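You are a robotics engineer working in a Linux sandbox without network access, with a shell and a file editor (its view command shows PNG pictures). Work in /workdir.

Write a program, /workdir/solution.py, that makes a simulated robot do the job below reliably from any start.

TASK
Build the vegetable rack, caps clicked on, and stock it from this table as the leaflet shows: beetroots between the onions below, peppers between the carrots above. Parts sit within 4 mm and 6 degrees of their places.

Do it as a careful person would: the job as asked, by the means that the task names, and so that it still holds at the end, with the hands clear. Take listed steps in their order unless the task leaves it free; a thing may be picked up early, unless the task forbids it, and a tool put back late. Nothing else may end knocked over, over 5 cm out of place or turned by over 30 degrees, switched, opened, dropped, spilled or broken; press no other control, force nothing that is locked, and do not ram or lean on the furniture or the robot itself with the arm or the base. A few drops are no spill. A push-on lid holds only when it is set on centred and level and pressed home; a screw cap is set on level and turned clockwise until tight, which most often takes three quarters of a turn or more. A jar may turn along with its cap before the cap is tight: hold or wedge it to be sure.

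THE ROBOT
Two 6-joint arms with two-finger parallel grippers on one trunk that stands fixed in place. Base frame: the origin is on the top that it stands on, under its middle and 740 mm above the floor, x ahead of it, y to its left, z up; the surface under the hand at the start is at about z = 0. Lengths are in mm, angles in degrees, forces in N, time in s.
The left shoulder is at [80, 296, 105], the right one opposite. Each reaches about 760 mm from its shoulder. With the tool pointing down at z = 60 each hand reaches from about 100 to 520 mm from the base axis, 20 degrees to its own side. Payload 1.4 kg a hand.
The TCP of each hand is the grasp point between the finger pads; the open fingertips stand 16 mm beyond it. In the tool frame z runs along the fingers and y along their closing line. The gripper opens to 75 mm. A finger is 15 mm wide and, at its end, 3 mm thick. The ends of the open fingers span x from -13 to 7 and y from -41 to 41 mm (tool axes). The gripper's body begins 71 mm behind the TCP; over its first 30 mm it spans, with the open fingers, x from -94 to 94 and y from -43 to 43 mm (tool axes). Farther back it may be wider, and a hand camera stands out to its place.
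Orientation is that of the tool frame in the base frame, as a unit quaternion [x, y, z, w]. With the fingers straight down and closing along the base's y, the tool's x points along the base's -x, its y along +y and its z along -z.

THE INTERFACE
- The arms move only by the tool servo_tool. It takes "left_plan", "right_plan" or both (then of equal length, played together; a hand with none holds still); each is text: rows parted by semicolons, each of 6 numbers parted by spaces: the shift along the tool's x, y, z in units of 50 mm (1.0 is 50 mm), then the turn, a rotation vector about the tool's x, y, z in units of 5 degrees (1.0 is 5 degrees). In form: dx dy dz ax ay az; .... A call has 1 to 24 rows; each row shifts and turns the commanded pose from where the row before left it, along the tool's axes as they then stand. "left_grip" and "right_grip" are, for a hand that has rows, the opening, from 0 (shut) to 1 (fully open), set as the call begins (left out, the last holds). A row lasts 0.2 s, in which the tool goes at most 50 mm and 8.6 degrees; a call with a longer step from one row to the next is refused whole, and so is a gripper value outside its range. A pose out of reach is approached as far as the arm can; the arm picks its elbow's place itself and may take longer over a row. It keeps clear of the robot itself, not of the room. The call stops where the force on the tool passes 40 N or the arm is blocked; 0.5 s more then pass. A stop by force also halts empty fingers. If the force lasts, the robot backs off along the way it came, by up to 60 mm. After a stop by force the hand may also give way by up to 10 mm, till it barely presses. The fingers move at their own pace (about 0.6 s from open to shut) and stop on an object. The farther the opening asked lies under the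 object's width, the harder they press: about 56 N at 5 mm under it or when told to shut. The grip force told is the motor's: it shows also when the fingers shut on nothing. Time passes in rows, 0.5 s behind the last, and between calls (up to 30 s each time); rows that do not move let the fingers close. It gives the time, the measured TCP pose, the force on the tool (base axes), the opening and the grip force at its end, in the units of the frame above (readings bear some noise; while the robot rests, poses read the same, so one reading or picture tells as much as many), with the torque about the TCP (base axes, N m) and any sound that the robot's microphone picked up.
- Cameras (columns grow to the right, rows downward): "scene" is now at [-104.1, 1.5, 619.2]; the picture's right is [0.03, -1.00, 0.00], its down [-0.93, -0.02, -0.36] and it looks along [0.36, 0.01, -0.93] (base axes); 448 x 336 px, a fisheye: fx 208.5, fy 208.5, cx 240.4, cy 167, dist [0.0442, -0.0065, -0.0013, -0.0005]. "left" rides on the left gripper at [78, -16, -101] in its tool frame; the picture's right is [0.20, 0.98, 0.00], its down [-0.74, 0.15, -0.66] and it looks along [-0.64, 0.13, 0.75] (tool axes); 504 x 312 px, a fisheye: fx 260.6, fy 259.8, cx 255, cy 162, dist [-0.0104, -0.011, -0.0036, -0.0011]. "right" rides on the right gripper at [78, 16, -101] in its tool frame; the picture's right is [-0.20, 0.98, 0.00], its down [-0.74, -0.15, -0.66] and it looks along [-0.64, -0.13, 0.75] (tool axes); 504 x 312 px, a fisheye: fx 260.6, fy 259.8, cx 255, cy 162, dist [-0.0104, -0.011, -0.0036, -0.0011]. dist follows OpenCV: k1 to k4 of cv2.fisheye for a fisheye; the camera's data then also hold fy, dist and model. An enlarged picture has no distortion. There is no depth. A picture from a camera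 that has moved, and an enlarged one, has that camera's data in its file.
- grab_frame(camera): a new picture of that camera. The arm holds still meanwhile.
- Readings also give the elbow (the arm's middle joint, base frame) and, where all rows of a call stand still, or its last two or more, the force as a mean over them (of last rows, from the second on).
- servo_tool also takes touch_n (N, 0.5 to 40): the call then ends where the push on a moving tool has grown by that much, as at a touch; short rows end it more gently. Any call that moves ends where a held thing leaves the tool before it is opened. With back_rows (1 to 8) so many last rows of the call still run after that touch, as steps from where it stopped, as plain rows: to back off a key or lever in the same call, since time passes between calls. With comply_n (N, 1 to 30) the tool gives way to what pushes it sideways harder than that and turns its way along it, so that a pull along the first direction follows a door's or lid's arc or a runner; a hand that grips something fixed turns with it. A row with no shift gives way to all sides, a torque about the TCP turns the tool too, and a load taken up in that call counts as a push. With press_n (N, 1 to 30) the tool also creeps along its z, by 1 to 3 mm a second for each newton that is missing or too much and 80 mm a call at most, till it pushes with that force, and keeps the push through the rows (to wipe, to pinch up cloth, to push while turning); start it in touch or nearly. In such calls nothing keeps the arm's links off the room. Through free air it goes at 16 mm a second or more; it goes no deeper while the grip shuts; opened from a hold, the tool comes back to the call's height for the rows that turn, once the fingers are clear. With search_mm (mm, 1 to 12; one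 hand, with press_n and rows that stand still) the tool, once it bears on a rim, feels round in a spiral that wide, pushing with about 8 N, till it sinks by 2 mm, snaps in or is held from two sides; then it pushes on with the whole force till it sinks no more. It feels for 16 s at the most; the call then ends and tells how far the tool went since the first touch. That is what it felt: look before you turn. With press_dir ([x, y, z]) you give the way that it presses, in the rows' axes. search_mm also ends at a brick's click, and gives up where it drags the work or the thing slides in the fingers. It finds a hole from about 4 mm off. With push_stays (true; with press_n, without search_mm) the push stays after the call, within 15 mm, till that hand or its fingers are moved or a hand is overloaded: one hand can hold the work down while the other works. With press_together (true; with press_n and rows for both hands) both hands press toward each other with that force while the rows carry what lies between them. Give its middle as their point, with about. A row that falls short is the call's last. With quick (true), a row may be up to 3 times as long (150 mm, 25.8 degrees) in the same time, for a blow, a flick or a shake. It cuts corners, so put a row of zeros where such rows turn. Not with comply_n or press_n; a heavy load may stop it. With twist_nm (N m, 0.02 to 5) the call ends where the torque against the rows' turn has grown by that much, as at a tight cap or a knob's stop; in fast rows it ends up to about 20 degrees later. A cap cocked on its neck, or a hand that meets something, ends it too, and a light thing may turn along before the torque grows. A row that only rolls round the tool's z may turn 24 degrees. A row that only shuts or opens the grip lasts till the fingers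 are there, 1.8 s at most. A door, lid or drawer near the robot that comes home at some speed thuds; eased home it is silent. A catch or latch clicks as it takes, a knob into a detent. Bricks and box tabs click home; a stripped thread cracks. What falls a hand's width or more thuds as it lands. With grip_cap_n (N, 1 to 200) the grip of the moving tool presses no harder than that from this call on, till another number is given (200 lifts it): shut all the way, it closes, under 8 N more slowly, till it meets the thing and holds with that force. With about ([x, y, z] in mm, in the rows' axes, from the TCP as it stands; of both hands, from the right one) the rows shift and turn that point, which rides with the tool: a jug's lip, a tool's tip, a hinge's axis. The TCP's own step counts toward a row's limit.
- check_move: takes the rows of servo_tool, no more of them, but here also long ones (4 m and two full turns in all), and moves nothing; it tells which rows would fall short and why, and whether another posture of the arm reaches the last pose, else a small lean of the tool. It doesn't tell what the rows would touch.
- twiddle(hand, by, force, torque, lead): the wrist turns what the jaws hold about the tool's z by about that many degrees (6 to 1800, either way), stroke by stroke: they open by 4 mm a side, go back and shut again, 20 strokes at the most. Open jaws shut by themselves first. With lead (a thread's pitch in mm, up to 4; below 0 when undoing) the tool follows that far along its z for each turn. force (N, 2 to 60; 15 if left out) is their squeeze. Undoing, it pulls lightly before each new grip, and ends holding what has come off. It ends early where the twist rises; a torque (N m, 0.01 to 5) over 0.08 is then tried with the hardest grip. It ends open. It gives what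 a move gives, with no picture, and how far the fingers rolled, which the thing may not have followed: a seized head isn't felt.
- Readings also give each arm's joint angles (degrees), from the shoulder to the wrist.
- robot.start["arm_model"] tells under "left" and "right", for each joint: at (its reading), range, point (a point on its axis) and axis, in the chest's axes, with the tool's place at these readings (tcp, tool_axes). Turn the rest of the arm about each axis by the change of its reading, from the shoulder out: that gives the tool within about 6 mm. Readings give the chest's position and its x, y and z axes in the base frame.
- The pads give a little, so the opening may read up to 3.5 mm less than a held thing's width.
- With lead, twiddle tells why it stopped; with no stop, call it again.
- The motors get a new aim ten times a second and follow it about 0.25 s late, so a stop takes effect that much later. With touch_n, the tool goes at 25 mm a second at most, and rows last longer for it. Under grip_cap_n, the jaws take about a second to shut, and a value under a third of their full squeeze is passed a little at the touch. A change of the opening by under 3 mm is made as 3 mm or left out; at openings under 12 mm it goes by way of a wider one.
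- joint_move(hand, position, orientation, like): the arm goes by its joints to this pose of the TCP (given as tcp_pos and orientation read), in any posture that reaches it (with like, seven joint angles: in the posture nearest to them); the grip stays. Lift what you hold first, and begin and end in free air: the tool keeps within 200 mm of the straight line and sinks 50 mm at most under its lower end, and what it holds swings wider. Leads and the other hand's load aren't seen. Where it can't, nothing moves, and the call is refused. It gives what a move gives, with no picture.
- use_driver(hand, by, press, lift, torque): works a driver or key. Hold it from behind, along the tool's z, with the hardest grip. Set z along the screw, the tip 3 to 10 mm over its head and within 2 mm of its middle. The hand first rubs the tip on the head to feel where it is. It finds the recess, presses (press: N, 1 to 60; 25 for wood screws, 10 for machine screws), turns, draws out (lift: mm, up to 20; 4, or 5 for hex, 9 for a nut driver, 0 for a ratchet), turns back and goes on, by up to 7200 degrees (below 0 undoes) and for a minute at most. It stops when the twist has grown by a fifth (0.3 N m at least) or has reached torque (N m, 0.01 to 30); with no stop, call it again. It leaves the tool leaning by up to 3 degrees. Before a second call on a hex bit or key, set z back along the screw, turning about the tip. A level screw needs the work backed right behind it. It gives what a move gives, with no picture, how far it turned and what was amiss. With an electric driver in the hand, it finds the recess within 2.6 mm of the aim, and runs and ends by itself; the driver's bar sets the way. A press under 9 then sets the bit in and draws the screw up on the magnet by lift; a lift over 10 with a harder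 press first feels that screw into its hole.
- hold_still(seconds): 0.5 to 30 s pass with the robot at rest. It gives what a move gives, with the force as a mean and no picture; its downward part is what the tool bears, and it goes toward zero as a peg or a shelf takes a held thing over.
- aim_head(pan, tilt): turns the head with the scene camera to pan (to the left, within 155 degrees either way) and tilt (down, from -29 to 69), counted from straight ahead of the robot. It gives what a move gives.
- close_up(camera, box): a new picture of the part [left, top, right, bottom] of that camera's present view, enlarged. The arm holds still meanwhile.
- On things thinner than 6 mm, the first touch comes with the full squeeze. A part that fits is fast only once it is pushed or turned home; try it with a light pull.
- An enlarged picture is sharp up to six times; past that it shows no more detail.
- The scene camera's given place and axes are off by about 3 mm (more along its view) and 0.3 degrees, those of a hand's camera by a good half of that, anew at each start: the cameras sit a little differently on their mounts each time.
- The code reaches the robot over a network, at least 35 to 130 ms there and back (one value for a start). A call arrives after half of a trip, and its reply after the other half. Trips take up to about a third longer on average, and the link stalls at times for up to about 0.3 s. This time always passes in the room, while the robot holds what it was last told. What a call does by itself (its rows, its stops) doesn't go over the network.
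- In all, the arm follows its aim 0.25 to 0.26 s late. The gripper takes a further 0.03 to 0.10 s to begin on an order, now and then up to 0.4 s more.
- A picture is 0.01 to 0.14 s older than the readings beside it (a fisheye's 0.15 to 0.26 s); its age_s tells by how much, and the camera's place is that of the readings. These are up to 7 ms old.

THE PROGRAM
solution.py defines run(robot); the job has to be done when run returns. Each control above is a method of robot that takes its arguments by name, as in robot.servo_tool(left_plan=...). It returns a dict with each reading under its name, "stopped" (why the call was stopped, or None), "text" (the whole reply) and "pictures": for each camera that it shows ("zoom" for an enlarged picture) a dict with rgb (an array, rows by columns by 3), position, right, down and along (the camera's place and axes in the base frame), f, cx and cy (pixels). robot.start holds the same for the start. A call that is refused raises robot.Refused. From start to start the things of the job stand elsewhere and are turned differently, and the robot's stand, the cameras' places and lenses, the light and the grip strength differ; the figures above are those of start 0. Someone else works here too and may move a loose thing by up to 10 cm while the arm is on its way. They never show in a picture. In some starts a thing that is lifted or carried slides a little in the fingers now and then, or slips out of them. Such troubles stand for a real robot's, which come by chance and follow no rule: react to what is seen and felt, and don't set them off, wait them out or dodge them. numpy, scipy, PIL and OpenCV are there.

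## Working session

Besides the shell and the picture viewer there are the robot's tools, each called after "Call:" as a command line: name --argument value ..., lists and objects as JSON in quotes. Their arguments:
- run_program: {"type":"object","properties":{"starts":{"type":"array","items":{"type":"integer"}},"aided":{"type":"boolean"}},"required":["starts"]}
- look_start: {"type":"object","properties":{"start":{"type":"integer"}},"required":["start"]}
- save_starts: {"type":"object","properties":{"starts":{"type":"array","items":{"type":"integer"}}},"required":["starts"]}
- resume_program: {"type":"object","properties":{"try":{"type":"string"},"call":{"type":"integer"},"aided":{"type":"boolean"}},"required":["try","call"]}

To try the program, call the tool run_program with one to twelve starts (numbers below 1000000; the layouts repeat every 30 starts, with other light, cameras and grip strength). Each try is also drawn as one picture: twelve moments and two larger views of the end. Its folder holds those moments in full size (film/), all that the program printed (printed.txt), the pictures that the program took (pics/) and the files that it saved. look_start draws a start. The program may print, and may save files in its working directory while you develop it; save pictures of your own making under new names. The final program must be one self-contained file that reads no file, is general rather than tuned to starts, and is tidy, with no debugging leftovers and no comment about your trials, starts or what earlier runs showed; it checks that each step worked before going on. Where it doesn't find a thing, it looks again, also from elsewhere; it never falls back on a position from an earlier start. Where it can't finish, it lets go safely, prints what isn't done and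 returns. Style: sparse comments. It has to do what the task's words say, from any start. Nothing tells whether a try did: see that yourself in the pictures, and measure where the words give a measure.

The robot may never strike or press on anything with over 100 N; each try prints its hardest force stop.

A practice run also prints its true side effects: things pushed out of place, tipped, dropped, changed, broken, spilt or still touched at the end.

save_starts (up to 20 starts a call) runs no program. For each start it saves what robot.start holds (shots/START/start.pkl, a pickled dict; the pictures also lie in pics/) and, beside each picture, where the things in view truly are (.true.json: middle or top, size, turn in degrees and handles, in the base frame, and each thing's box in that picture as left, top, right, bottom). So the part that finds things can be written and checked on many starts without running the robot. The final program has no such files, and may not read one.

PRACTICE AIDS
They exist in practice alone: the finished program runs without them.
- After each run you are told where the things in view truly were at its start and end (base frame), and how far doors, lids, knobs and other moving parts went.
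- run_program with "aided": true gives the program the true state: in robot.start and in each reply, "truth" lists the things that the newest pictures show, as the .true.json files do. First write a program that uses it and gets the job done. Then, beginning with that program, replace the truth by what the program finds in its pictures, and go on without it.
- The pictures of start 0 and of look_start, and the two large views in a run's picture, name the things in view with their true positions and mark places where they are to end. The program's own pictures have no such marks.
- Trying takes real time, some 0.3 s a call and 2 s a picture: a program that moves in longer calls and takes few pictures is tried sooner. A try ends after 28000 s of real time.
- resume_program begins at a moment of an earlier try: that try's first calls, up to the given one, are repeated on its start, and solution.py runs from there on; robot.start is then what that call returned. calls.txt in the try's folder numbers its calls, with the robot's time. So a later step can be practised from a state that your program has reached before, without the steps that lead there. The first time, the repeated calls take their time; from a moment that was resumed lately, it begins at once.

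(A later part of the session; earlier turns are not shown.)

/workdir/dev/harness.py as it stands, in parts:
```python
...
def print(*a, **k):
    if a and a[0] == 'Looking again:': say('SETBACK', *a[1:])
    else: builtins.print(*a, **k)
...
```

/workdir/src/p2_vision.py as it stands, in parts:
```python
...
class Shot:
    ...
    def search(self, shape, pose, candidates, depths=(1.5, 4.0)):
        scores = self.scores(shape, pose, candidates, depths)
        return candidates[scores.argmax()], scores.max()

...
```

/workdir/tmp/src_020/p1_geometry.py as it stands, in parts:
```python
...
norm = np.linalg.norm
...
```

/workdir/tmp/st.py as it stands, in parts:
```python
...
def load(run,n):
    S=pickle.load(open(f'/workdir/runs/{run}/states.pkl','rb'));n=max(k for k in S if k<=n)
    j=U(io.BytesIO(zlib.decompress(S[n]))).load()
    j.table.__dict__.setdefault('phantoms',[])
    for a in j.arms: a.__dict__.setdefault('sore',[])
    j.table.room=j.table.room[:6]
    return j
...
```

```bash
cd /workdir; cat src/p2_vision.py
```

```text
# ------------------------------------------------------------------ shapes

class Shape:
    """A thing as a union of convex parts, true to rough mm; edges mislead inside a box of half size blurred."""

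    def __init__(self, colour, parts, rough=0.1, blurred=(0, 0, 0)):
        self.colour, self.rough, self.blurred = colour, rough, blurred
        self.points = np.vstack(parts)
        self.cuts = np.cumsum([0] + [len(part) for part in parts])


def ring(radius, z, centre=(0, 0), count=32):
    angle = np.arange(count) * 2 * np.pi / count
    return np.c_[centre[0] + radius * np.cos(angle), centre[1] + radius * np.sin(angle), np.full(count, z)]


def turned(profile, centre=(0, 0)):
    return np.vstack([ring(radius, z, centre) for z, radius in profile])


def ball(radius, height, middle):
    angle = np.radians(np.arange(-82.5, 90, 15))
    return turned(zip(middle + height / 2 * np.sin(angle), radius * np.cos(angle)))


def bars(length, width, low, high, count=8):
    ends = np.linspace(-length / 2, length / 2, count + 1)
    return [grid(pair, (-width / 2, width / 2), (low, high)) for pair in zip(ends, ends[1:])]


def basket_wall(z, out):
    """Half length, half width and corner radius of a basket's wall."""
    grown = 0.099 * z + out
    return 107.5 + grown, 72.7 + grown, 10.7 + grown


def rounded_loop(a, b, radius, z):
    pieces = []
    for k, sign in enumerate(((1, 1), (-1, 1), (-1, -1), (1, -1))):
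        angle = np.radians(90 * k + np.linspace(0, 90, 6))
        arc = np.multiply(sign, (a - radius, b - radius)) + radius * np.c_[np.cos(angle), np.sin(angle)]
        following = arc[-1] * ((1, -1) if k % 2 else (-1, 1))
        pieces += [arc, np.linspace(arc[-1], following, 9 if k % 2 else 13)[1:-1]]
    loop = np.vstack(pieces)
    return np.c_[loop, np.full(len(loop), z)]


def basket_shape(colour, lug_radius, lug_foot):
    half, low, high = 0.92, 14.45, 47.8
    parts = []

    def band(loops, indices=None):
        for i in indices or range(len(loops[0])):
            parts.append(np.array([loop[j] for loop in loops for j in (i - 1, i)]))

    def wall(z, out):
        return rounded_loop(*basket_wall(z, out), z)

    parts.append(np.vstack([wall(0, 0), wall(FLOOR, 0)]))
    band([wall(0, 0), wall(0, -2 * half), wall(low, half), wall(low, -half)])
    band([wall(z, out) for z in (high, 59.8) for out in (-half, half)])
    band([rounded_loop(114.8 + x, 79.9 + x, 18 + x, 59.8 + y) for x, y, _ in ring(2.1, 0, count=12)])
    slots = ((15, 12.55, 6.28), (10, 11.83, 5.7))
    for side in range(4):
        (count, pitch, width), other = slots[side % 2], slots[1 - side % 2]
        first = (1 - count) / 2 * pitch - width / 2
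        faces = []
        for z, out in itertools.product((low, high), (-half, half)):
            a, b, radius = basket_wall(z, out)
            a, b = (b, a) if side % 2 else (a, b)
            angle = np.radians(np.linspace(180, 90, 4))
            line = [(-a, (other[0] - 1) / 2 * other[1] + other[2] / 2)]
            line += list(np.c_[radius - a + radius * np.cos(angle), b - radius + radius * np.sin(angle)])
            line += [(first + k * pitch + e, b) for k in range(count) for e in (0, width)]
            faces.append(apply(turn("z", 90 * side), np.c_[line, np.full(len(line), z)]))
        band(faces, [*range(1, 6), *range(7, len(faces[0]), 2)])
    for x, y in LUGS:
        parts.append(turned([(lug_foot, lug_radius), (RIM, lug_radius)], (x, y)))
        parts.append(grid((x, np.sign(x) * 113), (y - 1.5, y + 1.5), (lug_foot + 2, RIM - 2)))
    return Shape(colour, parts, blurred=(112, 80, 12))


LUGS = grid((-126.5, 126.5), (-50, 50))
RIM, FLOOR, RING_FOOT = 62.0, 4.0, 43.8
POST_LENGTH, SHOULDER = 190.0, 158.5
HOLDER_PLACES, HOLDER_FLOOR = (-90, -30, 30, 90), 6.0
# A carrot's sections: place along it, the middle's offsets downward and sideways, radius.
CARROT = np.array([(-74.4, 5.7, 0.1, 2.8), (-68, 5.0, 0.1, 6.9), (-50, 3.3, -1.0, 10), (-25, 0.7, -2.5, 11.7),
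                   (0, -0.5, -2.6, 13.7), (25, -1.5, -1.8, 14.5), (45, -1.9, -0.7, 14.8), (60, -1.5, 0.2, 14.1),
                   (68, -2.0, 0.7, 12.6), (73, -2.8, 0.1, 8.3)])


def basket_screens():
    """A basket's floor and walls, each as a plane's normal and offset and as the corners of what it hides."""
    screens = [((0, 0, 1), 0, rounded_loop(*basket_wall(0, 1), 0))]
    for side in range(4):
        (a, b), (c, d) = (basket_wall(z, out)[:2][::1 - 2 * (side % 2)] for z, out in ((0, 1), (RIM, 3)))
        corners = np.vstack([grid((-a, a), (b, b - 3), [0]), grid((-c, c), (d, d - 6), [RIM + 1])])
        screens.append((turn("z", 90 * side)[:3, 1], d - 3, apply(turn("z", 90 * side), corners)))
    return screens


BASKETS = ("green", "yellow")
SCREENS = basket_screens()
LUG_HULLS = {kind: np.array([turned([(foot, 13), (RIM, 13)], lug) for lug in LUGS])
             for kind, foot in (("green", 0), ("yellow", RING_FOOT))}
SHAPES = {
    "green": basket_shape("green", 11.5, 0.0),
    "yellow": basket_shape("yellow", 12.0, RING_FOOT),
    "holder": Shape("wood", bars(240, 64, 0, 5) + bars(231, 40, 0, 35.5)),
    "post": Shape("white", [turned([(z, 7.5), (z + SHOULDER / 8, 7.5)]) for z in np.arange(8) * SHOULDER / 8]
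                  + [turned([(SHOULDER, 4.8), (186, 4.8), (POST_LENGTH, 2.4)])], 0.25),
    "cap": Shape("ruddy", [turned([(0, 10.7), (14, 10.8), (18, 10)])], 0.3),
    "onion": Shape("purple", [ball(25, 45, -2)], 0.8),
    "beetroot": Shape("purple", [ball(23, 43, -1.5)], 1.0),
    "pepper": Shape("pepper", [turned([(-38.5, 11.6), (-36.5, 16), (-27.5, 20.7), (-14, 25), (0, 26.7), (10, 25),
                                       (17, 20.6), (19.5, 15.3)])], 0.8),
    "carrot": Shape("orange", [np.vstack([ring(radius, z, (x, y)) for z, x, y, radius in CARROT[first:last]])
                               for first, last in ((0, 3), (2, 4), (3, 5), (4, 6), (5, 10))], 0.5),
}


# ------------------------------------------------------------------ vision

# Limits (from 0 to 1, from 1 to 0) on magenta = log(rb / gg) and warmth = log(r / b) / 2.
COLOURS = {
    "green": {"magenta": (-9, -8, -0.8, -0.3), "warmth": (-9, -8, 0.15, 0.35)},
    "yellow": {"magenta": (-9, -8, -0.8, -0.4), "warmth": (0.3, 0.55, 8, 9), "redness": (-0.05, 0.1, 8, 9)},
    "pepper": {"magenta": (-9, -8, -0.65, -0.4), "warmth": (0.1, 0.22, 8, 9), "redness": (-9, -8, 0.03, 0.15)},
    "orange": {"magenta": (-0.8, -0.55, 0.3, 0.6), "warmth": (0.5, 0.65, 8, 9), "redness": (0.5, 0.7, 8, 9)},
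    "red": {"magenta": (0.45, 0.8, 8, 9), "warmth": (0.3, 0.5, 8, 9)},
    "ruddy": {"redness": (0.1, 0.25, 8, 9), "magenta": (-0.05, 0.15, 8, 9)},
    "purple": {"magenta": (-0.14, -0.02, 8, 9), "warmth": (0.12, 0.24, 0.62, 0.75)},
    "dusky": {"magenta": (-0.65, -0.4, 8, 9), "redness": (-0.12, 0.05, 8, 9), "warmth": (0.08, 0.2, 0.62, 0.75)},
    "wood": {"magenta": (-0.55, -0.4, 0.03, 0.15), "warmth": (0.14, 0.24, 0.62, 0.75)},
    "wicker": {"warmth": (0.2, 0.36, 0.7, 0.9)},
    "white": {"magenta": (-0.6, -0.35, 0.05, 0.2), "warmth": (-0.12, -0.04, 0.3, 0.4), "light": (50, 70, 998, 999)},
}
FAINT = ("white", "ruddy")  # Edges of these colours are told by contrast.
SCATTER = np.random.default_rng(0).normal(size=(2000, 6)) * np.linspace(0, 1, 2000)[:, None] ** 0.2


class Shot:
    """A picture with its camera's pose, the doubt in that pose and the robot's outline."""

    def __init__(self, picture, pose, doubt):
        self.rgb = picture["rgb"].astype(np.float32)
        self.size = np.array(self.rgb.shape[1::-1])
        self.focal = np.array([picture["f"], picture.get("fy", picture["f"])])
        self.centre = np.array([picture["cx"], picture["cy"]]) - 0.5
        self.bend = picture["dist"] if picture.get("model") == "fisheye" else None
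        self.pose, self.doubt = pose, doubt
        self.hidden = np.zeros(self.rgb.shape[:2], np.uint8)
        smooth = cv2.GaussianBlur(self.rgb, (0, 0), 0.7)
        r, g, b = np.moveaxis(np.log(smooth + 6), -1, 0)
        self.maps = {"magenta": r + b - 2 * g, "warmth": (r - b) / 2, "redness": r - g, "light": smooth.max(-1)}

    @property
    def eye(self):
        return self.pose[:3, 3]

    def colour(self, name):
        if name not in self.maps:
            self.maps[name] = np.min([np.minimum(ramp(self.maps[key], a, b), ramp(self.maps[key], d, c))
                                      for key, (a, b, c, d) in COLOURS[name].items()], 0)
        return self.maps[name]

    def pixels(self, points):
        local = (points - self.eye) @ self.pose[:3, :3]
        flat, depth = local[..., :2], local[..., 2:]
        if self.bend is None:
            return self.centre + self.focal * flat / np.maximum(depth, 1)
        radius = norm(flat, axis=-1, keepdims=True) + 1e-9
        angle = np.minimum(np.arctan2(radius, depth), 1.5)
        angle = angle * np.polyval([*self.bend[::-1], 1], angle ** 2)
        return self.centre + self.focal * flat * angle / radius

    def sample(self, image, pixels, how=cv2.INTER_LINEAR):
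        flat = np.asarray(pixels, np.float32).reshape(-1, 2)
        padded = np.resize(flat, (len(flat) // 1024 + 1, 1024, 2))
        values = cv2.remap(image, padded, None, how, borderMode=cv2.BORDER_REPLICATE)
        return values.reshape((-1,) + image.shape[2:])[:len(flat)].reshape(pixels.shape[:-1] + image.shape[2:])

    def shows(self, pixels, border=3):
        inside = ((pixels >= border) & (pixels < self.size - 1 - border)).all(-1)
        return inside & (self.sample(self.hidden, pixels, cv2.INTER_NEAREST) == 0)

    def without(self, parts):
        """The same picture, with what the convex parts cover counted as unseen."""
        shot = copy.copy(self)
        shot.hidden = self.hidden.copy()
        for part in parts:
            front = part[(part - self.eye) @ self.pose[:3, 2] > 12]
            if len(front) > 2:
                corners = np.clip(self.pixels(front), -20000, 20000).astype(np.int32)
                cv2.fillConvexPoly(shot.hidden, cv2.convexHull(corners), 1)
        return shot

    def tinted(self, region):
        """The same picture, allowing for the green light on purple things within a convex region."""
        shot = copy.copy(self)
        inside = self.without([region]).hidden > self.hidden
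        shot.maps = {**self.maps, "purple": np.where(inside, self.colour("dusky"), self.colour("purple"))}
        return shot

    def seen_share(self, shape, pose):
        return self.shows(self.pixels(apply(pose, shape.points))).mean()

    def box(self, points, margin):
        """A square part of the picture round points, for an enlarged picture."""
        pixels = np.clip(self.pixels(points), 0, self.size)
        low, high = pixels.min(0), pixels.max(0)
        size = np.minimum(max((high - low).max() + 2 * margin, self.size[0] / 6), self.size)
        corner = np.clip((low + high - size) / 2, 0, self.size - size)
        return [int(value) for value in (*corner, *(corner + size))]

    def plan(self, name, height, area, pitch):
        """The map of that name as seen from above, at a height; also the points looked at."""
        xs, ys = (np.arange(low, high, pitch) for low, high in area)
        points = np.stack(np.broadcast_arrays(xs[:, None], ys, height), -1)
        pixels = self.pixels(points)
        return self.sample(self.colour(name), pixels) * self.shows(pixels, 0), points

    def outline(self, shape, pose, gap=1.4, pitch=4.0):
        """Points of the shape's silhouette that have gap pixels free outside, with pixels and normals."""
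        pixels = np.clip(self.pixels(apply(pose, shape.points)), -2500, 2500).astype(np.float32)
        fine = np.round((pixels * 3 + 1) * 16).astype(np.int32)
        mask = np.zeros(self.size[::-1] * 3, np.uint8)
        edges = []
        for first, last in zip(shape.cuts, shape.cuts[1:]):
            hull = first + cv2.convexHull(pixels[first:last], returnPoints=False)[:, 0]
            cv2.fillConvexPoly(mask, fine[hull], 1, 8, 4)
            edges.append(np.c_[hull, np.append(hull[1:], hull[0])])
        a, b = np.vstack(edges).T
        along = pixels[b] - pixels[a]
        length = norm(along, axis=1)
        run = np.cumsum(length)
        marks = np.arange(pitch / 2, run[-1], pitch)
        k = np.searchsorted(run, marks)
        share = ((run[k] - marks) / length[k])[:, None]
        points = shape.points[a[k]] * share + shape.points[b[k]] * (1 - share)
        normals = unit(along[k, ::-1] * (1, -1))
        spots = self.pixels(apply(pose, points))
        probes = spots[:, None] + np.r_[-1.4, np.linspace(0.6, gap, 6)][:, None] * normals[:, None]
        covered = self.sample(mask, probes * 3 + 1, cv2.INTER_NEAREST) > 0
        good = covered[:, 0] & ~covered[:, 1:].any(1) & self.shows(spots) & self.shows(probes[:, 0])
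        good &= (np.abs(points) >= shape.blurred).any(1)
        return points[good], spots[good], normals[good]

    def edges(self, colour, spots, normals, reach):
        """Where the edge lies along each normal, to a fraction of a pixel, and whether it is clear."""
        offsets = np.arange(-reach - 2, reach + 2.1, 0.5)
        lines = spots[:, None] + offsets[:, None] * normals[:, None]
        inner = np.r_[np.ones(4), np.zeros(5)][None].astype(np.float32) / 4
        drop = inner - inner[:, ::-1]
        share = self.sample(self.colour(colour), lines)
        if colour in FAINT:
            contrast = norm(cv2.filter2D(self.sample(self.rgb, lines), -1, drop), axis=-1)
            strength = cv2.filter2D(share, -1, inner) * contrast / (contrast + 9)
        else:
            strength = cv2.filter2D(share, -1, drop)
        strength, offsets = strength[:, 4:-4], offsets[4:-4]
        best = np.argmax(strength * (1 - 0.3 * np.abs(offsets) / reach), 1)
        found = spots + offsets[best, None] * normals
        near = np.arange(-2, 2.1, 0.25)
        rgb = self.sample(self.rgb, found[:, None] + near[:, None] * normals[:, None], cv2.INTER_CUBIC)
        if colour not in FAINT:
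            rgb = rgb - 0.7 * rgb.mean(-1, keepdims=True)
        across = rgb[:, -3:].mean(1) - rgb[:, :3].mean(1)
        slope = np.maximum(np.einsum("ijk,ik->ij", np.diff(rgb, axis=1), across), 0) ** 2
        found = found + (slope @ (near[1:] - 0.125) / (slope.sum(1) + 1e-9))[:, None] * normals
        return found, strength[np.arange(len(best)), best] > 0.45

    def scores(self, shape, pose, candidates, depths=(1.5, 4.0)):
        """How well the silhouette fits the picture at each of the candidate poses near pose."""
        points, spots, normals = self.outline(shape, pose, gap=8, pitch=3)
        if len(points) < 12:
            return np.zeros(len(candidates))
        keep = np.linspace(0, len(points) - 1, min(len(points), 90)).astype(int)
        points, normals = points[keep], normals[keep]
        zoom = self.focal[0] / distance(self.pose, pose)
        spots = self.pixels(apply(candidates, points))
        image, total, count = self.colour(shape.colour), 0, 0
        for depth in depths:
            inner, outer = (spots + sign * max(depth * zoom, 1) * normals for sign in (-1, 1))
            if shape.colour in FAINT:
                contrast = norm(self.sample(self.rgb, inner) - self.sample(self.rgb, outer), axis=-1)
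                value = self.sample(image, inner) * contrast / (contrast + 9)
            else:
                value = self.sample(image, inner) - 0.7 * self.sample(image, outer)
            seen = self.shows(inner) & self.shows(outer)
            for basket in set(BASKETS) - {shape.colour}:
                seen &= self.sample(self.colour(basket), inner) < 0.9
            total, count = total + (value * seen).sum(1), count + seen.sum(1)
        return total / np.maximum(count, 0.7 * len(depths) * len(points))

    def search(self, shape, pose, candidates, depths=(1.5, 4.0)):
        scores = self.scores(shape, pose, candidates, depths)
        return candidates[scores.argmax()], scores.max()

    def fit(self, shape, pose, cover, start=None, reaches=(6, 4, 3, 2, 2)):
        """Updates a pose and its covariance by the silhouette's edges; also tells the share that matched."""
        prior = inv(cover)
        nudges = np.vstack([np.zeros(6), 0.01 * np.eye(6)])
        now, swell = pose if start is None else start, np.zeros(3)
        slack = max(0.6, shape.rough * self.focal[0] / distance(self.pose, pose))
        for reach in np.maximum(reaches, round(3 * slack)):
            points, spots, normals = self.outline(shape, now, gap=1.4 if reach <= 3 else 2.5 * reach)
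            if len(points) < 12:
                return pose, cover, 0.0
            found, clear = self.edges(shape.colour, spots, normals, reach)
            # All edges may seem a little too far out, more so at one end: three more unknowns.
            sides = (spots - spots.mean(0)) / np.ptp(spots, axis=0).max()
            ways = slack * np.c_[np.full(len(spots), 0.45 + 1.5 * shape.rough), 1.2 * sides].T
            for _ in range(3):
                misses = ((self.pixels(apply(stepped(now, nudges), points)) - found) * normals).sum(-1)
                rates, misses = np.vstack([(misses[1:] - misses[0]) / 0.01, ways]), misses[0] + swell @ ways
                weights = clear / (1 + (misses / max(slack, reach / 4)) ** 2)
                weights *= min(1, 60 / (weights.sum() + 1e-9)) / slack ** 2
                info = (rates * weights) @ rates.T + np.diag([0] * 6 + [1] * 3)
                pull = rates @ (weights * misses) + np.r_[prior @ step_between(pose, now), swell]
                change = -np.linalg.solve(info + np.pad(prior, (0, 3)), pull)
                now, swell = stepped(now, change[:6]), swell + change[6:]
        matched = (clear & (np.abs(misses) < 2 * slack)).sum() / max(len(points), 30)
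        info = info[:6, :6] - info[:6, 6:] @ np.linalg.solve(info[6:, 6:], info[6:, :6])
        doubt = carried(self.doubt, self.pose, now) + np.diag([shape.rough ** 2 / 4] * 3 + [0] * 3)
        blur = inv(np.eye(6) + info @ doubt)
        cover = inv(prior + blur @ info)
        return stepped(pose, cover @ blur @ (info + prior) @ step_between(pose, now)), cover, matched

    def locate(self, shape, pose, cover):
        """Searches as far as cover allows, then fits."""
        root = np.linalg.cholesky(cover + carried(self.doubt, self.pose, pose))
        start, size = pose, np.ptp(shape.points, axis=0).min()
        for scale, depth in ((1.4, min(size / 4, 8)), (0.35, 4)):
            start, _ = self.search(shape, start, stepped(start, scale * SCATTER @ root.T), (depth / 2.5, depth))
        return self.fit(shape, pose, cover, start)


def patches(share, points, closing=1):
    """The connected patches of a plan view, each as its points."""
    kernel = cv2.getStructuringElement(cv2.MORPH_ELLIPSE, (2 * closing + 1,) * 2)
    mask = cv2.morphologyEx((share > 0.5).astype(np.uint8), cv2.MORPH_CLOSE, kernel)
    mask = cv2.morphologyEx(mask, cv2.MORPH_OPEN, np.ones((3, 3), np.uint8))
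    count, labels, stats, _ = cv2.connectedComponentsWithStats(mask)
    return [points[labels == k] for k in range(1, count) if stats[k, cv2.CC_STAT_AREA] > 20]


def frame_of(patch):
    """Pose, length and width of the smallest rectangle round a patch."""
    (x, y), (length, width), angle = cv2.minAreaRect(patch[:, :2].astype(np.float32))
    if width > length:
        length, width, angle = width, length, angle + 90
    return shift(x, y, patch[0, 2]) @ turn("z", angle), length, width


# How each loose thing may rest: its pose over the surface, and the height at which it looks widest.
RESTS = {
    "onion": [(shift(z=25), 25)],
    "beetroot": [(shift(z=23), 23)],
    "pepper": [(shift(z=38), 35)],
    "carrot": [(shift(z=14) @ turn("y", 90), 14)],
    "cap": [(shift(), 9)],
}
RED_OF_CAP = Shape("red", [turned([(0, 10.3), (17.5, 10.4)])])


def detect(shot, kind, floor, area):
    """Poses and scores of the things of a kind that rest at the height floor."""
    shape, found = RED_OF_CAP if kind == "cap" else SHAPES[kind], []
    size = np.ptp(shape.points, axis=0)
    for rest, middle in RESTS[kind]:
        for patch in patches(*shot.plan(shape.colour, floor + middle, area, 2), 2):
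            if not 0.2 < 4 * len(patch) / (size[0] * size[2]) < 16:
                continue
            centre = shift(*patch.mean(0)[:2], floor)
            if tilt(rest) < 45:
                places = np.unique((patch[:, None, :2] + grid((-4, 4), (-4, 4))).reshape(-1, 2), axis=0)
                places = places[::len(places) // 2500 + 1]
                trials = [(centre @ rest, shift(places[:, 0], places[:, 1], floor) @ rest)]
            else:
                x, y, angle = grid(span(15, 2.5), span(10, 2), span(9, 3)).T
                axis = np.linalg.eigh(np.cov(patch[:, :2].T))[1][:, 1]
                along = np.degrees(np.arctan2(axis[1], axis[0]))
                frames = [centre @ turn("z", along + flip) @ shift(end) for flip, end in grid((0, 180), span(60, 30))]
                trials = [(frame @ rest, frame @ shift(x, y) @ turn("z", angle) @ rest) for frame in frames]
            poses = np.vstack([candidates for _, candidates in trials])
            scores = np.concatenate([shot.scores(shape, pose, candidates, (1.5, 4, size[0] / 4))
                                     * (0.7 + 0.3 * shot.seen_share(shape, pose)) for pose, candidates in trials])
            while scores.max() > 0.45:
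                best = scores.argmax()
                found.append((poses[best], scores[best]))
                scores[(np.abs(apply(inv(poses[best]), poses[:, :3, 3])) < 0.8 * size).all(1)] = 0
    return found


def purple_kind(shot, pose):
    spots = shot.pixels(pose[:3, 3] + grid(*[span(12, 6)] * 3))
    return "onion" if np.median(shot.sample(shot.maps["magenta"], spots)) > 0.25 else "beetroot"
```

```bash
cd /workdir; cat src/p3_arm.py; python3 - <<'E'
import pickle
L=pickle.load(open('runs/026_start122/log.pkl','rb'))
for n,name,kw,r,a in L:
    if n in (583,584,585,586): print(n,name,str(kw)[:300],r['text'][:900],'\n')
E
```

```text
# -------------------------------------------------------------------- arms

LOW = np.array([-148, -88, 2, -88, 25, -118.0])
HIGH = np.array([173, 118, 175, 88, 155, 118.0])
PARK = np.array([22, -38, 93, -2, 90, 0.0])
FRICTION = np.array([0.25, 0.55, 0.5, 0.28, 0.42, 0.4])
STIFFNESS = np.array([80, 80, 80, 10, 10, 10.0])
PLAY = np.array([0.17, 0.1, 0.1, 0.1, 0.1, 0.1])
WIDEST = 75.0

# An arm's errors: joint offsets, a step of its foot, a step of its camera, sag per N m in three joints.
USUAL_ERRORS = np.r_[np.zeros(10), -0.6, np.zeros(7), 0.06, 0.07, 0.4]
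ERROR_SIGMAS = np.r_[[0.9] * 3, [3.2] * 3, [3.5] * 3, [0.4] * 3, [1.8] * 3, [0.2] * 3, 0.04, 0.03, 0.22]


def balls(radius, *axes):
    centres = grid(*axes)
    return np.c_[centres, np.full(len(centres), radius)]


def bead_line(a, b, radius, count):
    return np.c_[np.linspace(a, b, count), np.full(count, radius)]


# The robot as groups of balls (x, y, z, radius). A finger's y counts from its pad.
FINGER = np.vstack([balls(thick / 2, xs, [thick / 2], [z]) for z, thick, xs in (
    (14.5, 3, (-5, 0, 5.5)), (8, 5.5, (-10, -3, 4)), (-1, 8.5, (-17, -7, 3)), (-12, 12, (-25, -12, 1)),
    (-24, 16, (-34, -18, -1)), (-37, 21, (-45, -24, -3.5)), (-52, 28, (-85, -59, -33, -7)))])
SPOKES = unit(grid(*[(-1, 0, 1)] * 3))
LINKS = (
    (0, bead_line((0, 0, 100), (0, 0, 264), 48, 4)),
    (1, bead_line((0, 0, 0), (50, 0, 50), 46, 2)),
    (1, bead_line((50, 0, 60), (245, 0, 60), 44, 5)),
    (2, np.array([(-40, 0, 15, 42), (0, 0, 0, 36), (0, 0, 45, 36), (0, 0, 78, 35)])),
    (3, balls(33, [-44], [0], (-108, -138))),
    (3, balls(14, (-81, -56, -31, -7), (-35, -12, 12, 35), [-74])),
)


def chain(side, angles):
    """Frames of the upper arm, forearm, wrist and tool, counted from the arm's foot."""
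    a = np.moveaxis(angles, -1, 0)
    upper = turn("z", -side * a[0]) @ shift(20, 0, 105) @ turn("y", a[1])
    fore = upper @ shift(z=264) @ turn("y", a[2] - 90)
    wrist = fore @ shift(245, 0, 60) @ turn("y", a[3]) @ shift(x=74)
    hand = wrist @ turn("z", side * (a[4] - 90)) @ turn("x", -side * a[5])
    return upper, fore, wrist, hand @ shift(166.3, 0, -44) @ turn("y", 90)


def solve(side, pose):
    """Joint angles for a tool pose counted from the arm's foot; nan out of reach."""
    hand = pose @ turn("y", -90) @ shift(-166.3, 0, 44)
    x, y, z = np.moveaxis(hand[..., :3, 3], -1, 0)
    bearing = np.degrees(np.arctan2(y, x))
    local = turn("z", -bearing) @ hand
    pitch = np.arctan2(-local[..., 2, 0], local[..., 0, 0])
    yaw = np.degrees(np.arcsin(np.clip(local[..., 1, 0], -1, 1)))
    roll = np.degrees(np.arctan2(-local[..., 1, 2], local[..., 1, 1]))
    out, up = np.hypot(x, y) - 20 - 74 * np.cos(pitch), z - 105 + 74 * np.sin(pitch)
    reach = np.hypot(out, up)
    cosine = (264 ** 2 + reach ** 2 - 245 ** 2 - 60 ** 2) / (2 * 264 * reach)
    lean = np.arctan2(out, up) - np.arccos(np.where(np.abs(cosine) < 1, cosine, np.nan))
    fore = np.arctan2(60, 245) - np.arctan2(up - 264 * np.cos(lean), out - 264 * np.sin(lean))
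    lean, fore, pitch = np.degrees([lean, fore, pitch])
    return np.stack([-side * bearing, lean, fore - lean + 90, pitch - fore, 90 + side * yaw, -side * roll], -1)


def facing(bearing, pitch, lean=0.0):
    """A tool orientation: pitch 90 points down, lean tips the fingers' closing line."""
    return turn("z", bearing) @ turn("x", lean) @ turn("y", np.add(pitch, 90))


def sag(raw, errors):
    wrist = 1.45 * np.cos(np.radians(raw[..., 1:4].sum(-1) - 90))
    elbow = wrist + 5.5 * np.cos(np.radians(raw[..., 1:3].sum(-1) - 104))
    shoulder = elbow + 8.9 * np.sin(np.radians(raw[..., 1]))
    bent = np.stack([shoulder, elbow, wrist], -1) * errors[..., 18:]
    return errors[..., :6] + bent @ np.eye(6)[1:4]


def camera_pose(picture):
    pose = shift(*picture["position"])
    pose[:3, :3] = Rotation.from_matrix(np.c_[picture["right"], picture["down"], picture["along"]]).as_matrix()
    return pose


def eased(count):
    share = np.arange(1, count + 1) / count
    return share - 0.8 * np.sin(2 * np.pi * share) / (2 * np.pi)


class Arm:
    """One arm. Raw angles are the motors' readings; all other angles and poses are true ones."""

    def __init__(self, robot, name):
        self.robot, self.name = robot, name
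        self.side = 1 if name == "left" else -1
        self.nominal_foot = shift(60, 300 * self.side)
        self.views, self.outings, self.sore = [], 0, []
        self.held = self.grip = self.refuge = None
        self.clicks, self.lags = 0, np.array([-FRICTION, FRICTION])
        self.aim = self.read(robot.start)
        self.adrift = True
        # The fingertips are read nearly right as they start, so the errors must offset each other there.
        gain = np.eye(len(ERROR_SIGMAS))
        gain[6:9] -= slopes(lambda errors: self.tool_at(self.raw, errors), USUAL_ERRORS)[:3]
        gain[6:9, 6:9] = np.eye(3)
        self.errors, self.error_cover = gain @ USUAL_ERRORS, gain * ERROR_SIGMAS ** 2 @ gain.T
        self.usual, self.prior = self.errors, inv(self.error_cover)
        picture = robot.start["pictures"][name]
        self.mount, self.lens = inv(self.aim) @ camera_pose(picture), Shot(picture, None, None)
        stalk = bead_line((-15, 0, -115), self.mount[:3, 3] + (7, 0, -10), 13, 6)
        self.groups = [*LINKS, (3, stalk[:-1]), (3, np.array([[*stalk[-1, :3], 24]]))]

    def read(self, reply):
        pose = shift(*reply[self.name + "_tcp_pos"])
        pose[:3, :3] = Rotation.from_quat(reply[self.name + "_orientation"]).as_matrix()
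        told = np.delete(reply[self.name + "_joint angles"], 2)
        solved = solve(self.side, inv(self.nominal_foot) @ pose)
        self.raw = np.where(np.abs(solved - told) < 1, (solved + told) / 2, told)
        self.opening = reply[self.name + "_opening"]
        self.force = np.array(reply[self.name + "_ft_force"])
        self.reply = reply
        self.clicks += "snap" in reply["text"] or "click" in reply["text"]
        return pose

    # The model

    @property
    def foot(self):
        return stepped(self.nominal_foot, self.errors[6:12])

    @property
    def angles(self):
        return self.raw + sag(self.raw, self.errors)

    @property
    def pose(self):
        return self.pose_at(self.angles)

    def pose_at(self, angles):
        return self.foot @ chain(self.side, angles)[3]

    def angles_for(self, pose):
        return solve(self.side, inv(self.foot) @ pose)

    def raw_for(self, angles):
        return angles - sag(angles - sag(angles, self.errors), self.errors)

    def leeway(self, angles):
        raw = self.raw_for(angles)
        return np.nan_to_num(np.minimum(raw - LOW, HIGH - raw).min(-1), nan=-90)

    def pressing(self, angles, force):
        """The aims with which the TCP bears down with a force."""
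        heights = self.pose_at(angles[:, None] + np.eye(7, 6))[..., 2, 3]
        return angles + np.degrees(np.degrees(heights[:, 6:] - heights[:, :6]) * force / 1000 / STIFFNESS)

    def tool_at(self, raw, errors):
        return stepped(self.nominal_foot, errors[..., 6:12]) @ chain(self.side, raw + sag(raw, errors))[3]

    def camera_at(self, raw, errors):
        return self.tool_at(raw, errors) @ stepped(self.mount, errors[..., 12:18])

    def camera_slopes(self, raw):
        """How the errors show in the camera's pose, and what the joints' play adds to it."""
        rates = slopes(lambda errors: self.camera_at(raw, errors), self.errors)
        play = rates[:, :6] * PLAY
        return rates, play @ play.T + np.diag([0.3, 0.3, 0.3, 0.05, 0.05, 0.05]) ** 2

    def learn(self, raw, camera, cover):
        """Refits the errors with one more camera pose that is known from a picture."""
        self.views.append((raw, camera, cover))
        for _ in range(3):
            info, pull = self.prior, self.prior @ (self.usual - self.errors)
            for raw, camera, cover in self.views[-40:] + self.views[:-40][:8]:
                rates, noise = self.camera_slopes(raw)
                miss = step_between(self.camera_at(raw, self.errors), camera)
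                weight = inv(noise + cover)
                if len(self.views) > 5:
                    weight /= 1 + miss @ weight @ miss / 40
                info, pull = info + rates.T @ weight @ rates, pull + rates.T @ weight @ miss
            self.error_cover = inv(info)
            self.errors = self.errors + self.error_cover @ pull

    def body(self, angles, opening):
        """The arm's groups of balls in the world."""
        frames = [self.foot @ frame for frame in chain(self.side, angles)]
        finger = FINGER + (0, opening / 2, 0, 0)
        groups = self.groups + [(3, finger), (3, finger * (1, -1, 1, 1))]
        return [(apply(frames[k], group[:, :3]), group[:, 3]) for k, group in groups]

    def hulls(self, margin):
        return [(centres[:, None] + (radii[:, None, None] + margin) * SPOKES).reshape(-1, 3)
                for centres, radii in self.body(self.angles, self.opening)]

    # Moving

    def play(self, raws, opening=None, **options):
        """Runs through raw angles, one to a row."""
        poses = self.nominal_foot @ chain(self.side, np.clip(raws, LOW, HIGH))[3]
        if opening is not None:
            options[self.name + "_grip"] = float(np.clip(opening / WIDEST, 0, 1))
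        for first in range(0, len(poses), 24):
            part = poses[first:first + 24]
            steps = step_between(np.eye(4), inv(np.concatenate([[self.aim], part[:-1]])) @ part)
            rows = ";".join(" ".join(f"{value:.5f}" for value in row) for row in steps / np.repeat([50, 5], 3))
            now = self.read(self.robot.servo_tool(**{self.name + "_plan": rows}, **options))
            self.aim = part[-1]
            if self.reply["stopped"]:
                self.aim, self.adrift = now, True
                raise Setback(self.reply["stopped"])
            if "out of reach" in self.reply["text"]:
                self.adrift = True
                raise Setback("the arm fell short")

    def aimed(self):
        return solve(self.side, inv(self.nominal_foot) @ self.aim)

    def anchor(self):
        """Makes the robot's aim known again; the arm has to be in free air."""
        try:
            self.read(self.robot.joint_move(hand=self.name, position=self.aim[:3, 3].tolist(),
                                            orientation=Rotation.from_matrix(self.aim[:3, :3]).as_quat().tolist()))
            self.adrift = False
        except self.robot.Refused:
            pass

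    def follow(self, path, pace, **options):
        """Goes along path(share), a curve of raw angles, in rows of at most pace mm."""
        count = 2
        while True:
            raws = path(np.r_[0, eased(count)][:, None])
            if np.isnan(raws).any():
                raise Setback("out of reach")
            poses = chain(self.side, raws)[3]
            steps = step_between(poses[:-1], poses[1:])
            if max(norm(steps[:, :3], axis=1).max() / pace, norm(steps[:, 3:], axis=1).max() / 7.5) <= 1:
                break
            if count == 23:
                self.follow(lambda share: path(share / 2), pace, **options)
                return self.follow(lambda share: path(0.5 + share / 2), pace, **options)
            count += 1
        self.play(np.vstack([raws[1:], raws[-1]]), **options)

    def swing(self, angles, pace=45, **options):
        self.lags = (self.lags + (-FRICTION, FRICTION)) / 2
        start, end = self.aimed(), self.raw_for(angles) + self.lead()
        self.follow(lambda share: start + share * (end - start), pace, **options)

    def lead(self, force=(0, 0, 0), at=None):
        """How far the joints' aims must lead so that the hand bears its load and pushes with force at a point."""
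        loads = [(self.pose[:3, 3] if at is None else at, force)]
        if self.held:
            loads.append(((self.pose @ self.grip)[:3, 3], (0, 0, WEIGHTS[self.held.kind])))
        rates = slopes(self.pose_at, self.angles)
        torque = sum(np.degrees(rates[:3].T @ push) + rates[3:].T @ np.cross(point - self.pose[:3, 3], push)
                     for point, push in loads)
        return np.degrees(torque / 1000 / STIFFNESS)

    def lag(self, sense):
        """How far the joints trail their aims as they turn backward (-1) or forward (1)."""
        return self.lags[0] + (self.lags[1] - self.lags[0]) * (sense + 1) / 2

    def slide(self, pose, pace=14):
        """Moves the tool in a straight line."""
        start = self.pose
        step = step_between(start, pose)
        before = self.aimed() - self.raw
        ends = self.angles_for(stepped(start, np.array([[0.7], [1]]) * step))
        after = self.lead() + self.lag(np.tanh((ends[1] - ends[0]) / 0.08))

        def path(share):
            return self.raw_for(self.angles_for(stepped(start, share * step))) + before + share * (after - before)

        self.follow(path, pace)

    def settle(self, pose, point=(0, 0, 0), within=1.0, tries=5):
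        """Creeps up on a pose in free air, learning the lags, until a point of the tool is close enough."""
        goal = self.raw_for(self.angles_for(pose))
        for attempt in range(tries):
            miss = apply(pose, [point])[0] - apply(self.pose, [point])[0]
            if norm(miss * (1, 1, 0.4)) < within:
                break
            if attempt and norm(miss) > 12:
                self.adrift = True
                raise Setback("the hand is held up")
            sense = np.sign(goal - self.raw) * (np.abs(goal - self.raw) > 0.09)
            self.swing_raw(goal + self.lead() + self.lag(sense), 5)
            gains = np.where(sense == [[-1], [1]], 0.8, 0.25) * np.abs(sense)
            self.lags = np.clip(self.lags + gains * np.clip(goal - self.raw, -0.5, 0.5), -1.6, 1.6)

    def insist(self, pose, way):
        """Adds to the aim, against a light resistance, until the tool has come as far as a pose along a way."""
        goal = self.raw_for(self.angles_for(pose))
        for _ in range(7):
            if (pose - self.pose)[:3, 3] @ way > 1:
                self.swing_raw(self.aimed() + 0.4 * np.clip(goal - self.raw, -1.2, 1.2), 2)

    def swing_raw(self, end, pace=3):
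        start = self.aimed()
        self.follow(lambda share: start + share * (end - start), pace)

    def lean(self, pose, force, point):
        """Aims at a pose and bears down on a point with a force, without pushing it sideways."""
        self.swing_raw(self.raw_for(self.angles_for(pose)) + self.lead((0, 0, -force), point), 8)

    def fingers(self, opening, **options):
        self.play([self.aimed()], opening, **options)
        self.play([self.aimed()])

    def look(self, points=None, margin=25):
        """A picture from the hand's camera, enlarged round points if there are any."""
        self.lens.pose = self.camera_at(self.raw, self.errors)
        if points is None:
            picture = self.robot.grab_frame(camera=self.name)["pictures"][self.name]
        else:
            picture = self.robot.close_up(camera=self.name, box=self.lens.box(points, margin))["pictures"]["zoom"]
        self.raw = solve(self.side, inv(self.nominal_foot) @ camera_pose(picture) @ inv(self.mount))
        rates, noise = self.camera_slopes(self.raw)
        shot = Shot(picture, self.camera_at(self.raw, self.errors), noise + rates @ self.error_cover @ rates.T)
        return shot.without(self.hulls(1.5)[-2:])
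583 servo_tool {'right_plan': '-0.02035 0.00440 -0.02637 0.00165 -0.01065 -0.00228;-0.04694 0.01037 -0.06090 0.00386 -0.02462 -0.00532;-0.08753 0.02026 -0.11386 0.00718 -0.04597 -0.01002;-0.12300 0.03049 -0.16045 0.01006 -0.06468 -0.01427;-0.13676 0.03664 -0.17877 0.01114 -0.07198 -0.01613;-0.12247 0.03523 -0.1602 clock: 955.0
left_tcp_pos: [283.9, 208.9, 618.3]
left_orientation: [0.099, 0.426, -0.163, 0.884]
left_ft_force: [1.2, -0.2, 0.5]
left_moment: [0.0, -0.01, 0.04]
left_opening: 74.9
left_grasp_force: 0.1
left_joint angles: [21.0, -37.4, 0.0, 92.4, -3.0, 88.1, -1.2]
left_elbow: [-70.9, 350.0, 315.0]
right_tcp_pos: [429.4, -94.8, 92.4]
right_orientation: [-0.617, 0.721, 0.259, 0.182]
right_ft_force: [0.2, -0.4, -4.7]
right_moment: [0.01, -0.18, -0.06]
right_opening: 3.0
right_grasp_force: 60.4
right_joint angles: [20.0, 28.5, 0.0, 78.3, 62.6, 54.4, -57.8]
right_elbow: [197.0, -250.0, 337.0]
right joints allow a turn about the tool's z of: [180.0, -60.0]
chest position: [0.0, 0.2, 105.0]
chest axes: [[1.0, 0.0, 0.0], [0.0, 1.0, 0.0], [0.0, 0.0, 1.0]]
head pan, tilt: [-6.0, 56.0] 

584 servo_tool {'right_plan': '0.09552 0.05339 -0.03331 -0.09678 -0.21958 0.05119;0.09376 0.05627 -0.03368 -0.09060 -0.22453 0.05050;0.00000 -0.00000 0.00000 0.00000 0.00000 0.00000'} clock: 960.0
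left_tcp_pos: [283.9, 208.9, 618.3]
left_orientation: [0.099, 0.426, -0.163, 0.884]
left_ft_force: [-0.5, 0.1, -0.6]
left_moment: [0.01, -0.02, 0.02]
left_opening: 74.9
left_grasp_force: 0.0
left_joint angles: [21.0, -37.4, 0.0, 92.4, -3.0, 88.1, -1.2]
left_elbow: [-70.9, 350.0, 315.0]
right_tcp_pos: [422.5, -100.5, 94.4]
right_orientation: [-0.61, 0.717, 0.279, 0.189]
right_ft_force: [-0.3, 0.0, -0.3]
right_moment: [-0.01, -0.03, 0.0]
right_opening: 0.0
right_grasp_force: 41.8
right_joint angles: [18.5, 26.7, 0.0, 81.2, 62.1, 51.7, -58.7]
right_elbow: [191.1, -256.1, 341.0]
right joints allow a turn about the tool's z of: [180.0, -50.0]
chest position: [0.0, 0.2, 105.0]
chest axes: [[1.0, 0.0, 0.0], [0.0, 1.0, 0.0], [0.0, 0.0, 1.0]]
head pan, tilt: [-6.0, 56.0]
stopped in row 3 (right hand): the held thing left the tool; the commanded pose is now the measured one 

585 servo_tool {'right_plan': '-0.07459 -0.02240 0.02959 0.03836 0.15695 0.02636;-0.07549 -0.02028 0.02934 0.04220 0.15470 0.02569;-0.00000 0.00000 -0.00000 0.00000 0.00000 -0.00000'} clock: 961.3
left_tcp_pos: [283.9, 208.9, 618.3]
left_orientation: [0.099, 0.426, -0.163, 0.884]
left_ft_force: [0.0, 0.3, -0.9]
left_moment: [0.0, 0.0, 0.03]
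left_opening: 74.9
left_grasp_force: 0.2
left_joint angles: [21.0, -37.4, 0.0, 92.4, -3.0, 88.1, -1.2]
left_elbow: [-70.9, 350.0, 315.0]
right_tcp_pos: [426.1, -93.8, 99.2]
right_orientation: [-0.613, 0.718, 0.27, 0.188]
right_ft_force: [-8.3, -2.1, -2.4]
right_moment: [0.06, -0.09, 0.01]
right_opening: 0.0
right_grasp_force: 41.5
right_joint angles: [19.7, 27.5, 0.0, 78.7, 62.9, 52.9, -57.6]
right_elbow: [194.1, -252.0, 339.0]
right joints allow a turn about the tool's z of: [180.0, -60.0]
chest position: [0.0, 0.2, 105.0]
chest axes: [[1.0, 0.0, 0.0], [0.0, 1.0, 0.0], [0.0, 0.0, 1.0]]
head pan, tilt: [-6.0, 56.0] 

586 joint_move {'hand': 'right', 'position': [425.7756618008489, -93.06871068808013, 96.29659052718588], 'orientation': [-0.6115165490164239, 0.7219524535234341, 0.26861937474305636, 0.1807644783777682]} clock: 962.1
left_tcp_pos: [283.9, 208.9, 618.3]
left_orientation: [0.099, 0.426, -0.163, 0.884]
left_ft_force: [0.1, -0.4, -0.5]
left_moment: [0.02, -0.01, 0.01]
left_opening: 74.9
left_grasp_force: 0.0
left_joint angles: [21.0, -37.4, 0.0, 92.4, -3.0, 88.1, -1.2]
left_elbow: [-70.9, 350.0, 315.0]
right_tcp_pos: [425.8, -93.3, 99.5]
right_orientation: [-0.613, 0.718, 0.27, 0.188]
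right_ft_force: [2.1, -0.1, 0.4]
right_moment: [0.01, 0.0, 0.07]
right_opening: 0.0
right_grasp_force: 41.5
right_joint angles: [19.8, 27.4, 0.0, 78.7, 62.8, 52.9, -57.5]
right_elbow: [192.9, -252.1, 339.1]
chest position: [0.0, 0.2, 105.0]
chest axes: [[1.0, 0.0, 0.0], [0.0, 1.0, 0.0], [0.0, 0.0, 1.0]]
head pan, tilt: [-6.0, 56.0] 
```

```bash
cd /workdir; cat > tmp/sl.py <<'E'
import re,glob,sys,numpy as np
num=lambda s:np.array([float(x) for x in re.findall(r'-?\d+\.?\d*',s)])
for f in sorted(glob.glob('runs/%s/log.txt'%sys.argv[1])):
    out=[];kind=None;first=False;n=0
    for l in open(f):
        if 'TAKE' in l: kind=l.split()[4];first=True;n+=1
        m=re.search(r'gauge .*grip moved (\[.*?\])',l)
        if m and first:
            first=False;v=num(m[1])
            if np.linalg.norm(v[:3])>4.5 or np.linalg.norm(v[3:])>4: out.append('%d:%s%s'%(n,kind,v))
    print(f.split('/')[1],*out)
E
python3 tmp/sl.py '02[3456]_*' | cut -c1-330; grep -l "left the tool" runs/*/log.txt; grep -h "TEXT.*thud" runs/02*/log.txt | head
```

```text
023_start30 9:post[ 4.4  3.1  2.4 -0.8 -0.9  0.5] 10:post[ 3.7 -4.4 -3.3 -1.4 -2.   0.5] 11:post[ 4.2 -0.6  2.7  0.2 -0.3  0.1] 13:yellow[-3.6  2.5 -2.   0.9  3.8 -0.2]
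023_start32 7:carrot[ 2.8  2.8  2.8  0.2 -0.   0.3] 17:cap[ 2.4  0.5 -2.7 -4.5  4.9 -0.5]
023_start34 10:post[-4.4  1.5 -4.8  0.2  0.6  0.1] 12:post[-2.3  2.3  3.6  0.  -0.6  0.1] 20:pepper[ 1.5 -1.3  0.2  0.9  3.9 -0.2] 22:pepper[-1.1  0.5 -1.8  1.1  4.9  0. ] 23:pepper[-1.4 -0.  -1.8  1.3  5.  -0.2]
023_start39 19:pepper[ 1.4  0.5 -0.7 -2.9  2.9 -0.1] 21:pepper[ 0.1  0.2 -1.3 -3.4  3.7  0.1] 22:pepper[-0.9 -0.5 -0.3 -3.1  3.   0.1]
023_start45 8:carrot[ 0.6  2.5 -2.7  6.3 -0.1  0.5] 12:post[ 0.3 -2.5 -4.3 -0.9 -1.   0.2] 18:carrot[ 0.4 -2.6 -8.   5.5  1.6  1.5]
023_start48 8:post[-0.4  5.5  4.4 -0.1 -0.9  0.1] 11:post[ 0.8  3.9  2.8  0.2 -0.4  0.1]
023_start51 21:carrot[ 0.6 -5.5  0.6 -2.7 -0.4 -1.2]
023_start55
024_start63 10:post[ 5.2  0.3 -0.2 -0.4 -0.5  0.3] 20:carrot[ 0.7  3.4 -3.1  1.2  0.8  0.4]
024_start64 8:post[-1.1  6.1 -2.   0.6  0.2  0.4] 9:post[-4.2  2.3 -2.7  0.4  0.3  0.3] 10:post[-3.4 -1.8  2.5  0.1  0.   0. ]
024_start67
024_start68 10:post[ 4.1 -2.3 -2.  -0.7 -0.5  0.3]
024_start70 8:post[-10.3   5.3   4.4   2.4   3.8   0.1]
024_start71
024_start72 17:carrot[ 2.   6.2 -3.5  2.4 -0.4  0.2]
024_start75
024_start81
024_start86
025_start103 9:post[-0.1 -4.4 -1.2 -1.1 -0.5 -0.1]
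025_start104 9:post[-1.9  0.4 -4.9  0.   0.1 -0.1]
025_start106
025_start107 12:post[ 0.7  3.3  3.6  0.4 -0.2  0.1]
025_start109 12:post[ 0.1  3.   3.4 -0.   0.   0.2]
025_start110 11:post[ 2.1  1.7  4.1  0.3 -0.4  0.1]
025_start112 8:post[ 3.9  4.8  1.2  0.6 -0.4  0.2]
025_start113 11:post[ 1.3  1.   4.5  0.2 -0.4  0.2] 12:yellow[ 0.6 -0.8 -6.  -1.1 -0.1  0.1]
025_start114
025_start91 11:post[-2.   0.3 -4.5  0.1  0.2 -0.2]
025_start95 14:post[ 7.  -2.4 -9.  -2.2 -4.6  0.2] 15:yellow[ 1.1 -8.1 -7.   0.8  0.3 -0.4]
025_start96 8:post[-5.3  2.9 -2.6 -0.2 -0.1 -0.5]
026_start117
026_start118
026_start119
026_start121
026_start122 13:post[-2.3  0.3 -6.1 -0.   0.2 -0. ] 19:cap[ 0.3 -0.4 -2.6 -2.7  7.6 -0.2]
026_start126 8:post[-5.5  1.4 -2.3 -0.2  0.3 -0.5] 9:post[-1.3 -0.   4.9 -0.3 -0.3 -0.1] 17:carrot[ 0.4 -4.2 -1.6 -0.5 -0.2  0.1]
026_start128 8:post[-5.1  3.4 -0.5  0.   0.1  0.1]
026_start130 7:carrot[ 0.2 -2.4 -4.2 -0.5  0.  -0.4]
026_start136 11:post[ 4.2 -0.1 -1.8 -0.3  0.   0.5]
026_start143 14:post[ 4.5 -0.1  2.  -0.2 -0.5  0.3]
026_start144
026_start146
runs/026_start122/log.txt
[326 541s] TEXT heard: thud, thud, thud, thud
```

```bash
cd /workdir; grep -l "TEXT.*thud" runs/*/log.txt; cat tmp/acc.py; python3 tmp/acc.py '02[56]_*'
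```

```text
runs/020_start0/log.txt
import re,glob,sys,numpy as np,collections
np.set_printoptions(precision=2,suppress=True)
D=collections.defaultdict(list);P=collections.defaultdict(list)
num=lambda s:np.array([float(x) for x in re.findall(r'-?\d+\.?\d*',s)])
for pat in sys.argv[1:]:
  for f in sorted(glob.glob('runs/%s/log.txt'%pat)):
    seen=set()
    for l in open(f):
        m=re.search(r'^\[(\d+) .*?\]    (onion|beetroot|carrot|pepper) \((.*?)\) [\d.]+ placed (\[.*?\]) misfit [\d.]+ TRUE \(array\((\[.*?\])\)',l)
        if m:
            k=(m[2],m[4],m[5])
            if k in seen: continue
            seen.add(k); D[m[2]].append(np.r_[num(m[4]),num(m[5])])
        m=re.search(r'PLACED (onion|beetroot|carrot|pepper) \((.*?)\) local (\[.*?\]) misfit [\d.]+ TRUE \(array\((\[.*?\])\)',l)
        if m: P[m[1]].append(np.r_[num(m[3]),num(m[4])])
for name,T in (('survey',D),('hand',P)):
  for k,v in T.items():
    v=np.array(v); e=v[:,:3]-v[:,3:]; e=e[np.abs(e).max(1)<15]
    t=v[np.abs(v[:,3:]).max(1)<9][:,3:]
    print(name,k,len(e),'meas err mean',e.mean(0),'sd',e.std(0),'| true mean',t.mean(0),'sd',t.std(0))
survey onion 334 meas err mean [ 0.17 -0.2  -0.  ] sd [0.96 0.98 0.02] | true mean [ 0.  -0.1  0. ] sd [1.27 1.34 0.  ]
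survey beetroot 131 meas err mean [0.04 0.05 0.  ] sd [0.56 0.53 0.  ] | true mean [ 0.11 -0.18  0.  ] sd [1.   1.31 0.  ]
survey carrot 157 meas err mean [ 0.35 -0.54 -0.08] sd [0.55 0.67 1.04] | true mean [-0.2   0.08  0.05] sd [0.4  1.43 1.35]
survey pepper 86 meas err mean [ 0.37 -0.5  -0.01] sd [0.66 0.85 0.21] | true mean [-0.01 -0.46 -0.02] sd [1.32 1.47 0.15]
hand onion 103 meas err mean [ 0.2 -0.4  0. ] sd [1.17 1.14 0.02] | true mean [-0.04 -0.21  0.  ] sd [1.33 1.44 0.  ]
hand beetroot 53 meas err mean [ 0.03 -0.27  0.  ] sd [0.79 0.8  0.  ] | true mean [ 0.05 -0.22  0.  ] sd [1.13 1.4  0.  ]
hand carrot 53 meas err mean [ 0.26 -0.41  0.47] sd [0.48 0.8  2.21] | true mean [-0.26  0.01  0.01] sd [0.44 1.29 1.19]
hand pepper 64 meas err mean [ 0.77 -0.    0.01] sd [0.92 1.3  0.26] | true mean [ 0.05 -0.52 -0.05] sd [1.41 1.47 0.21]
```

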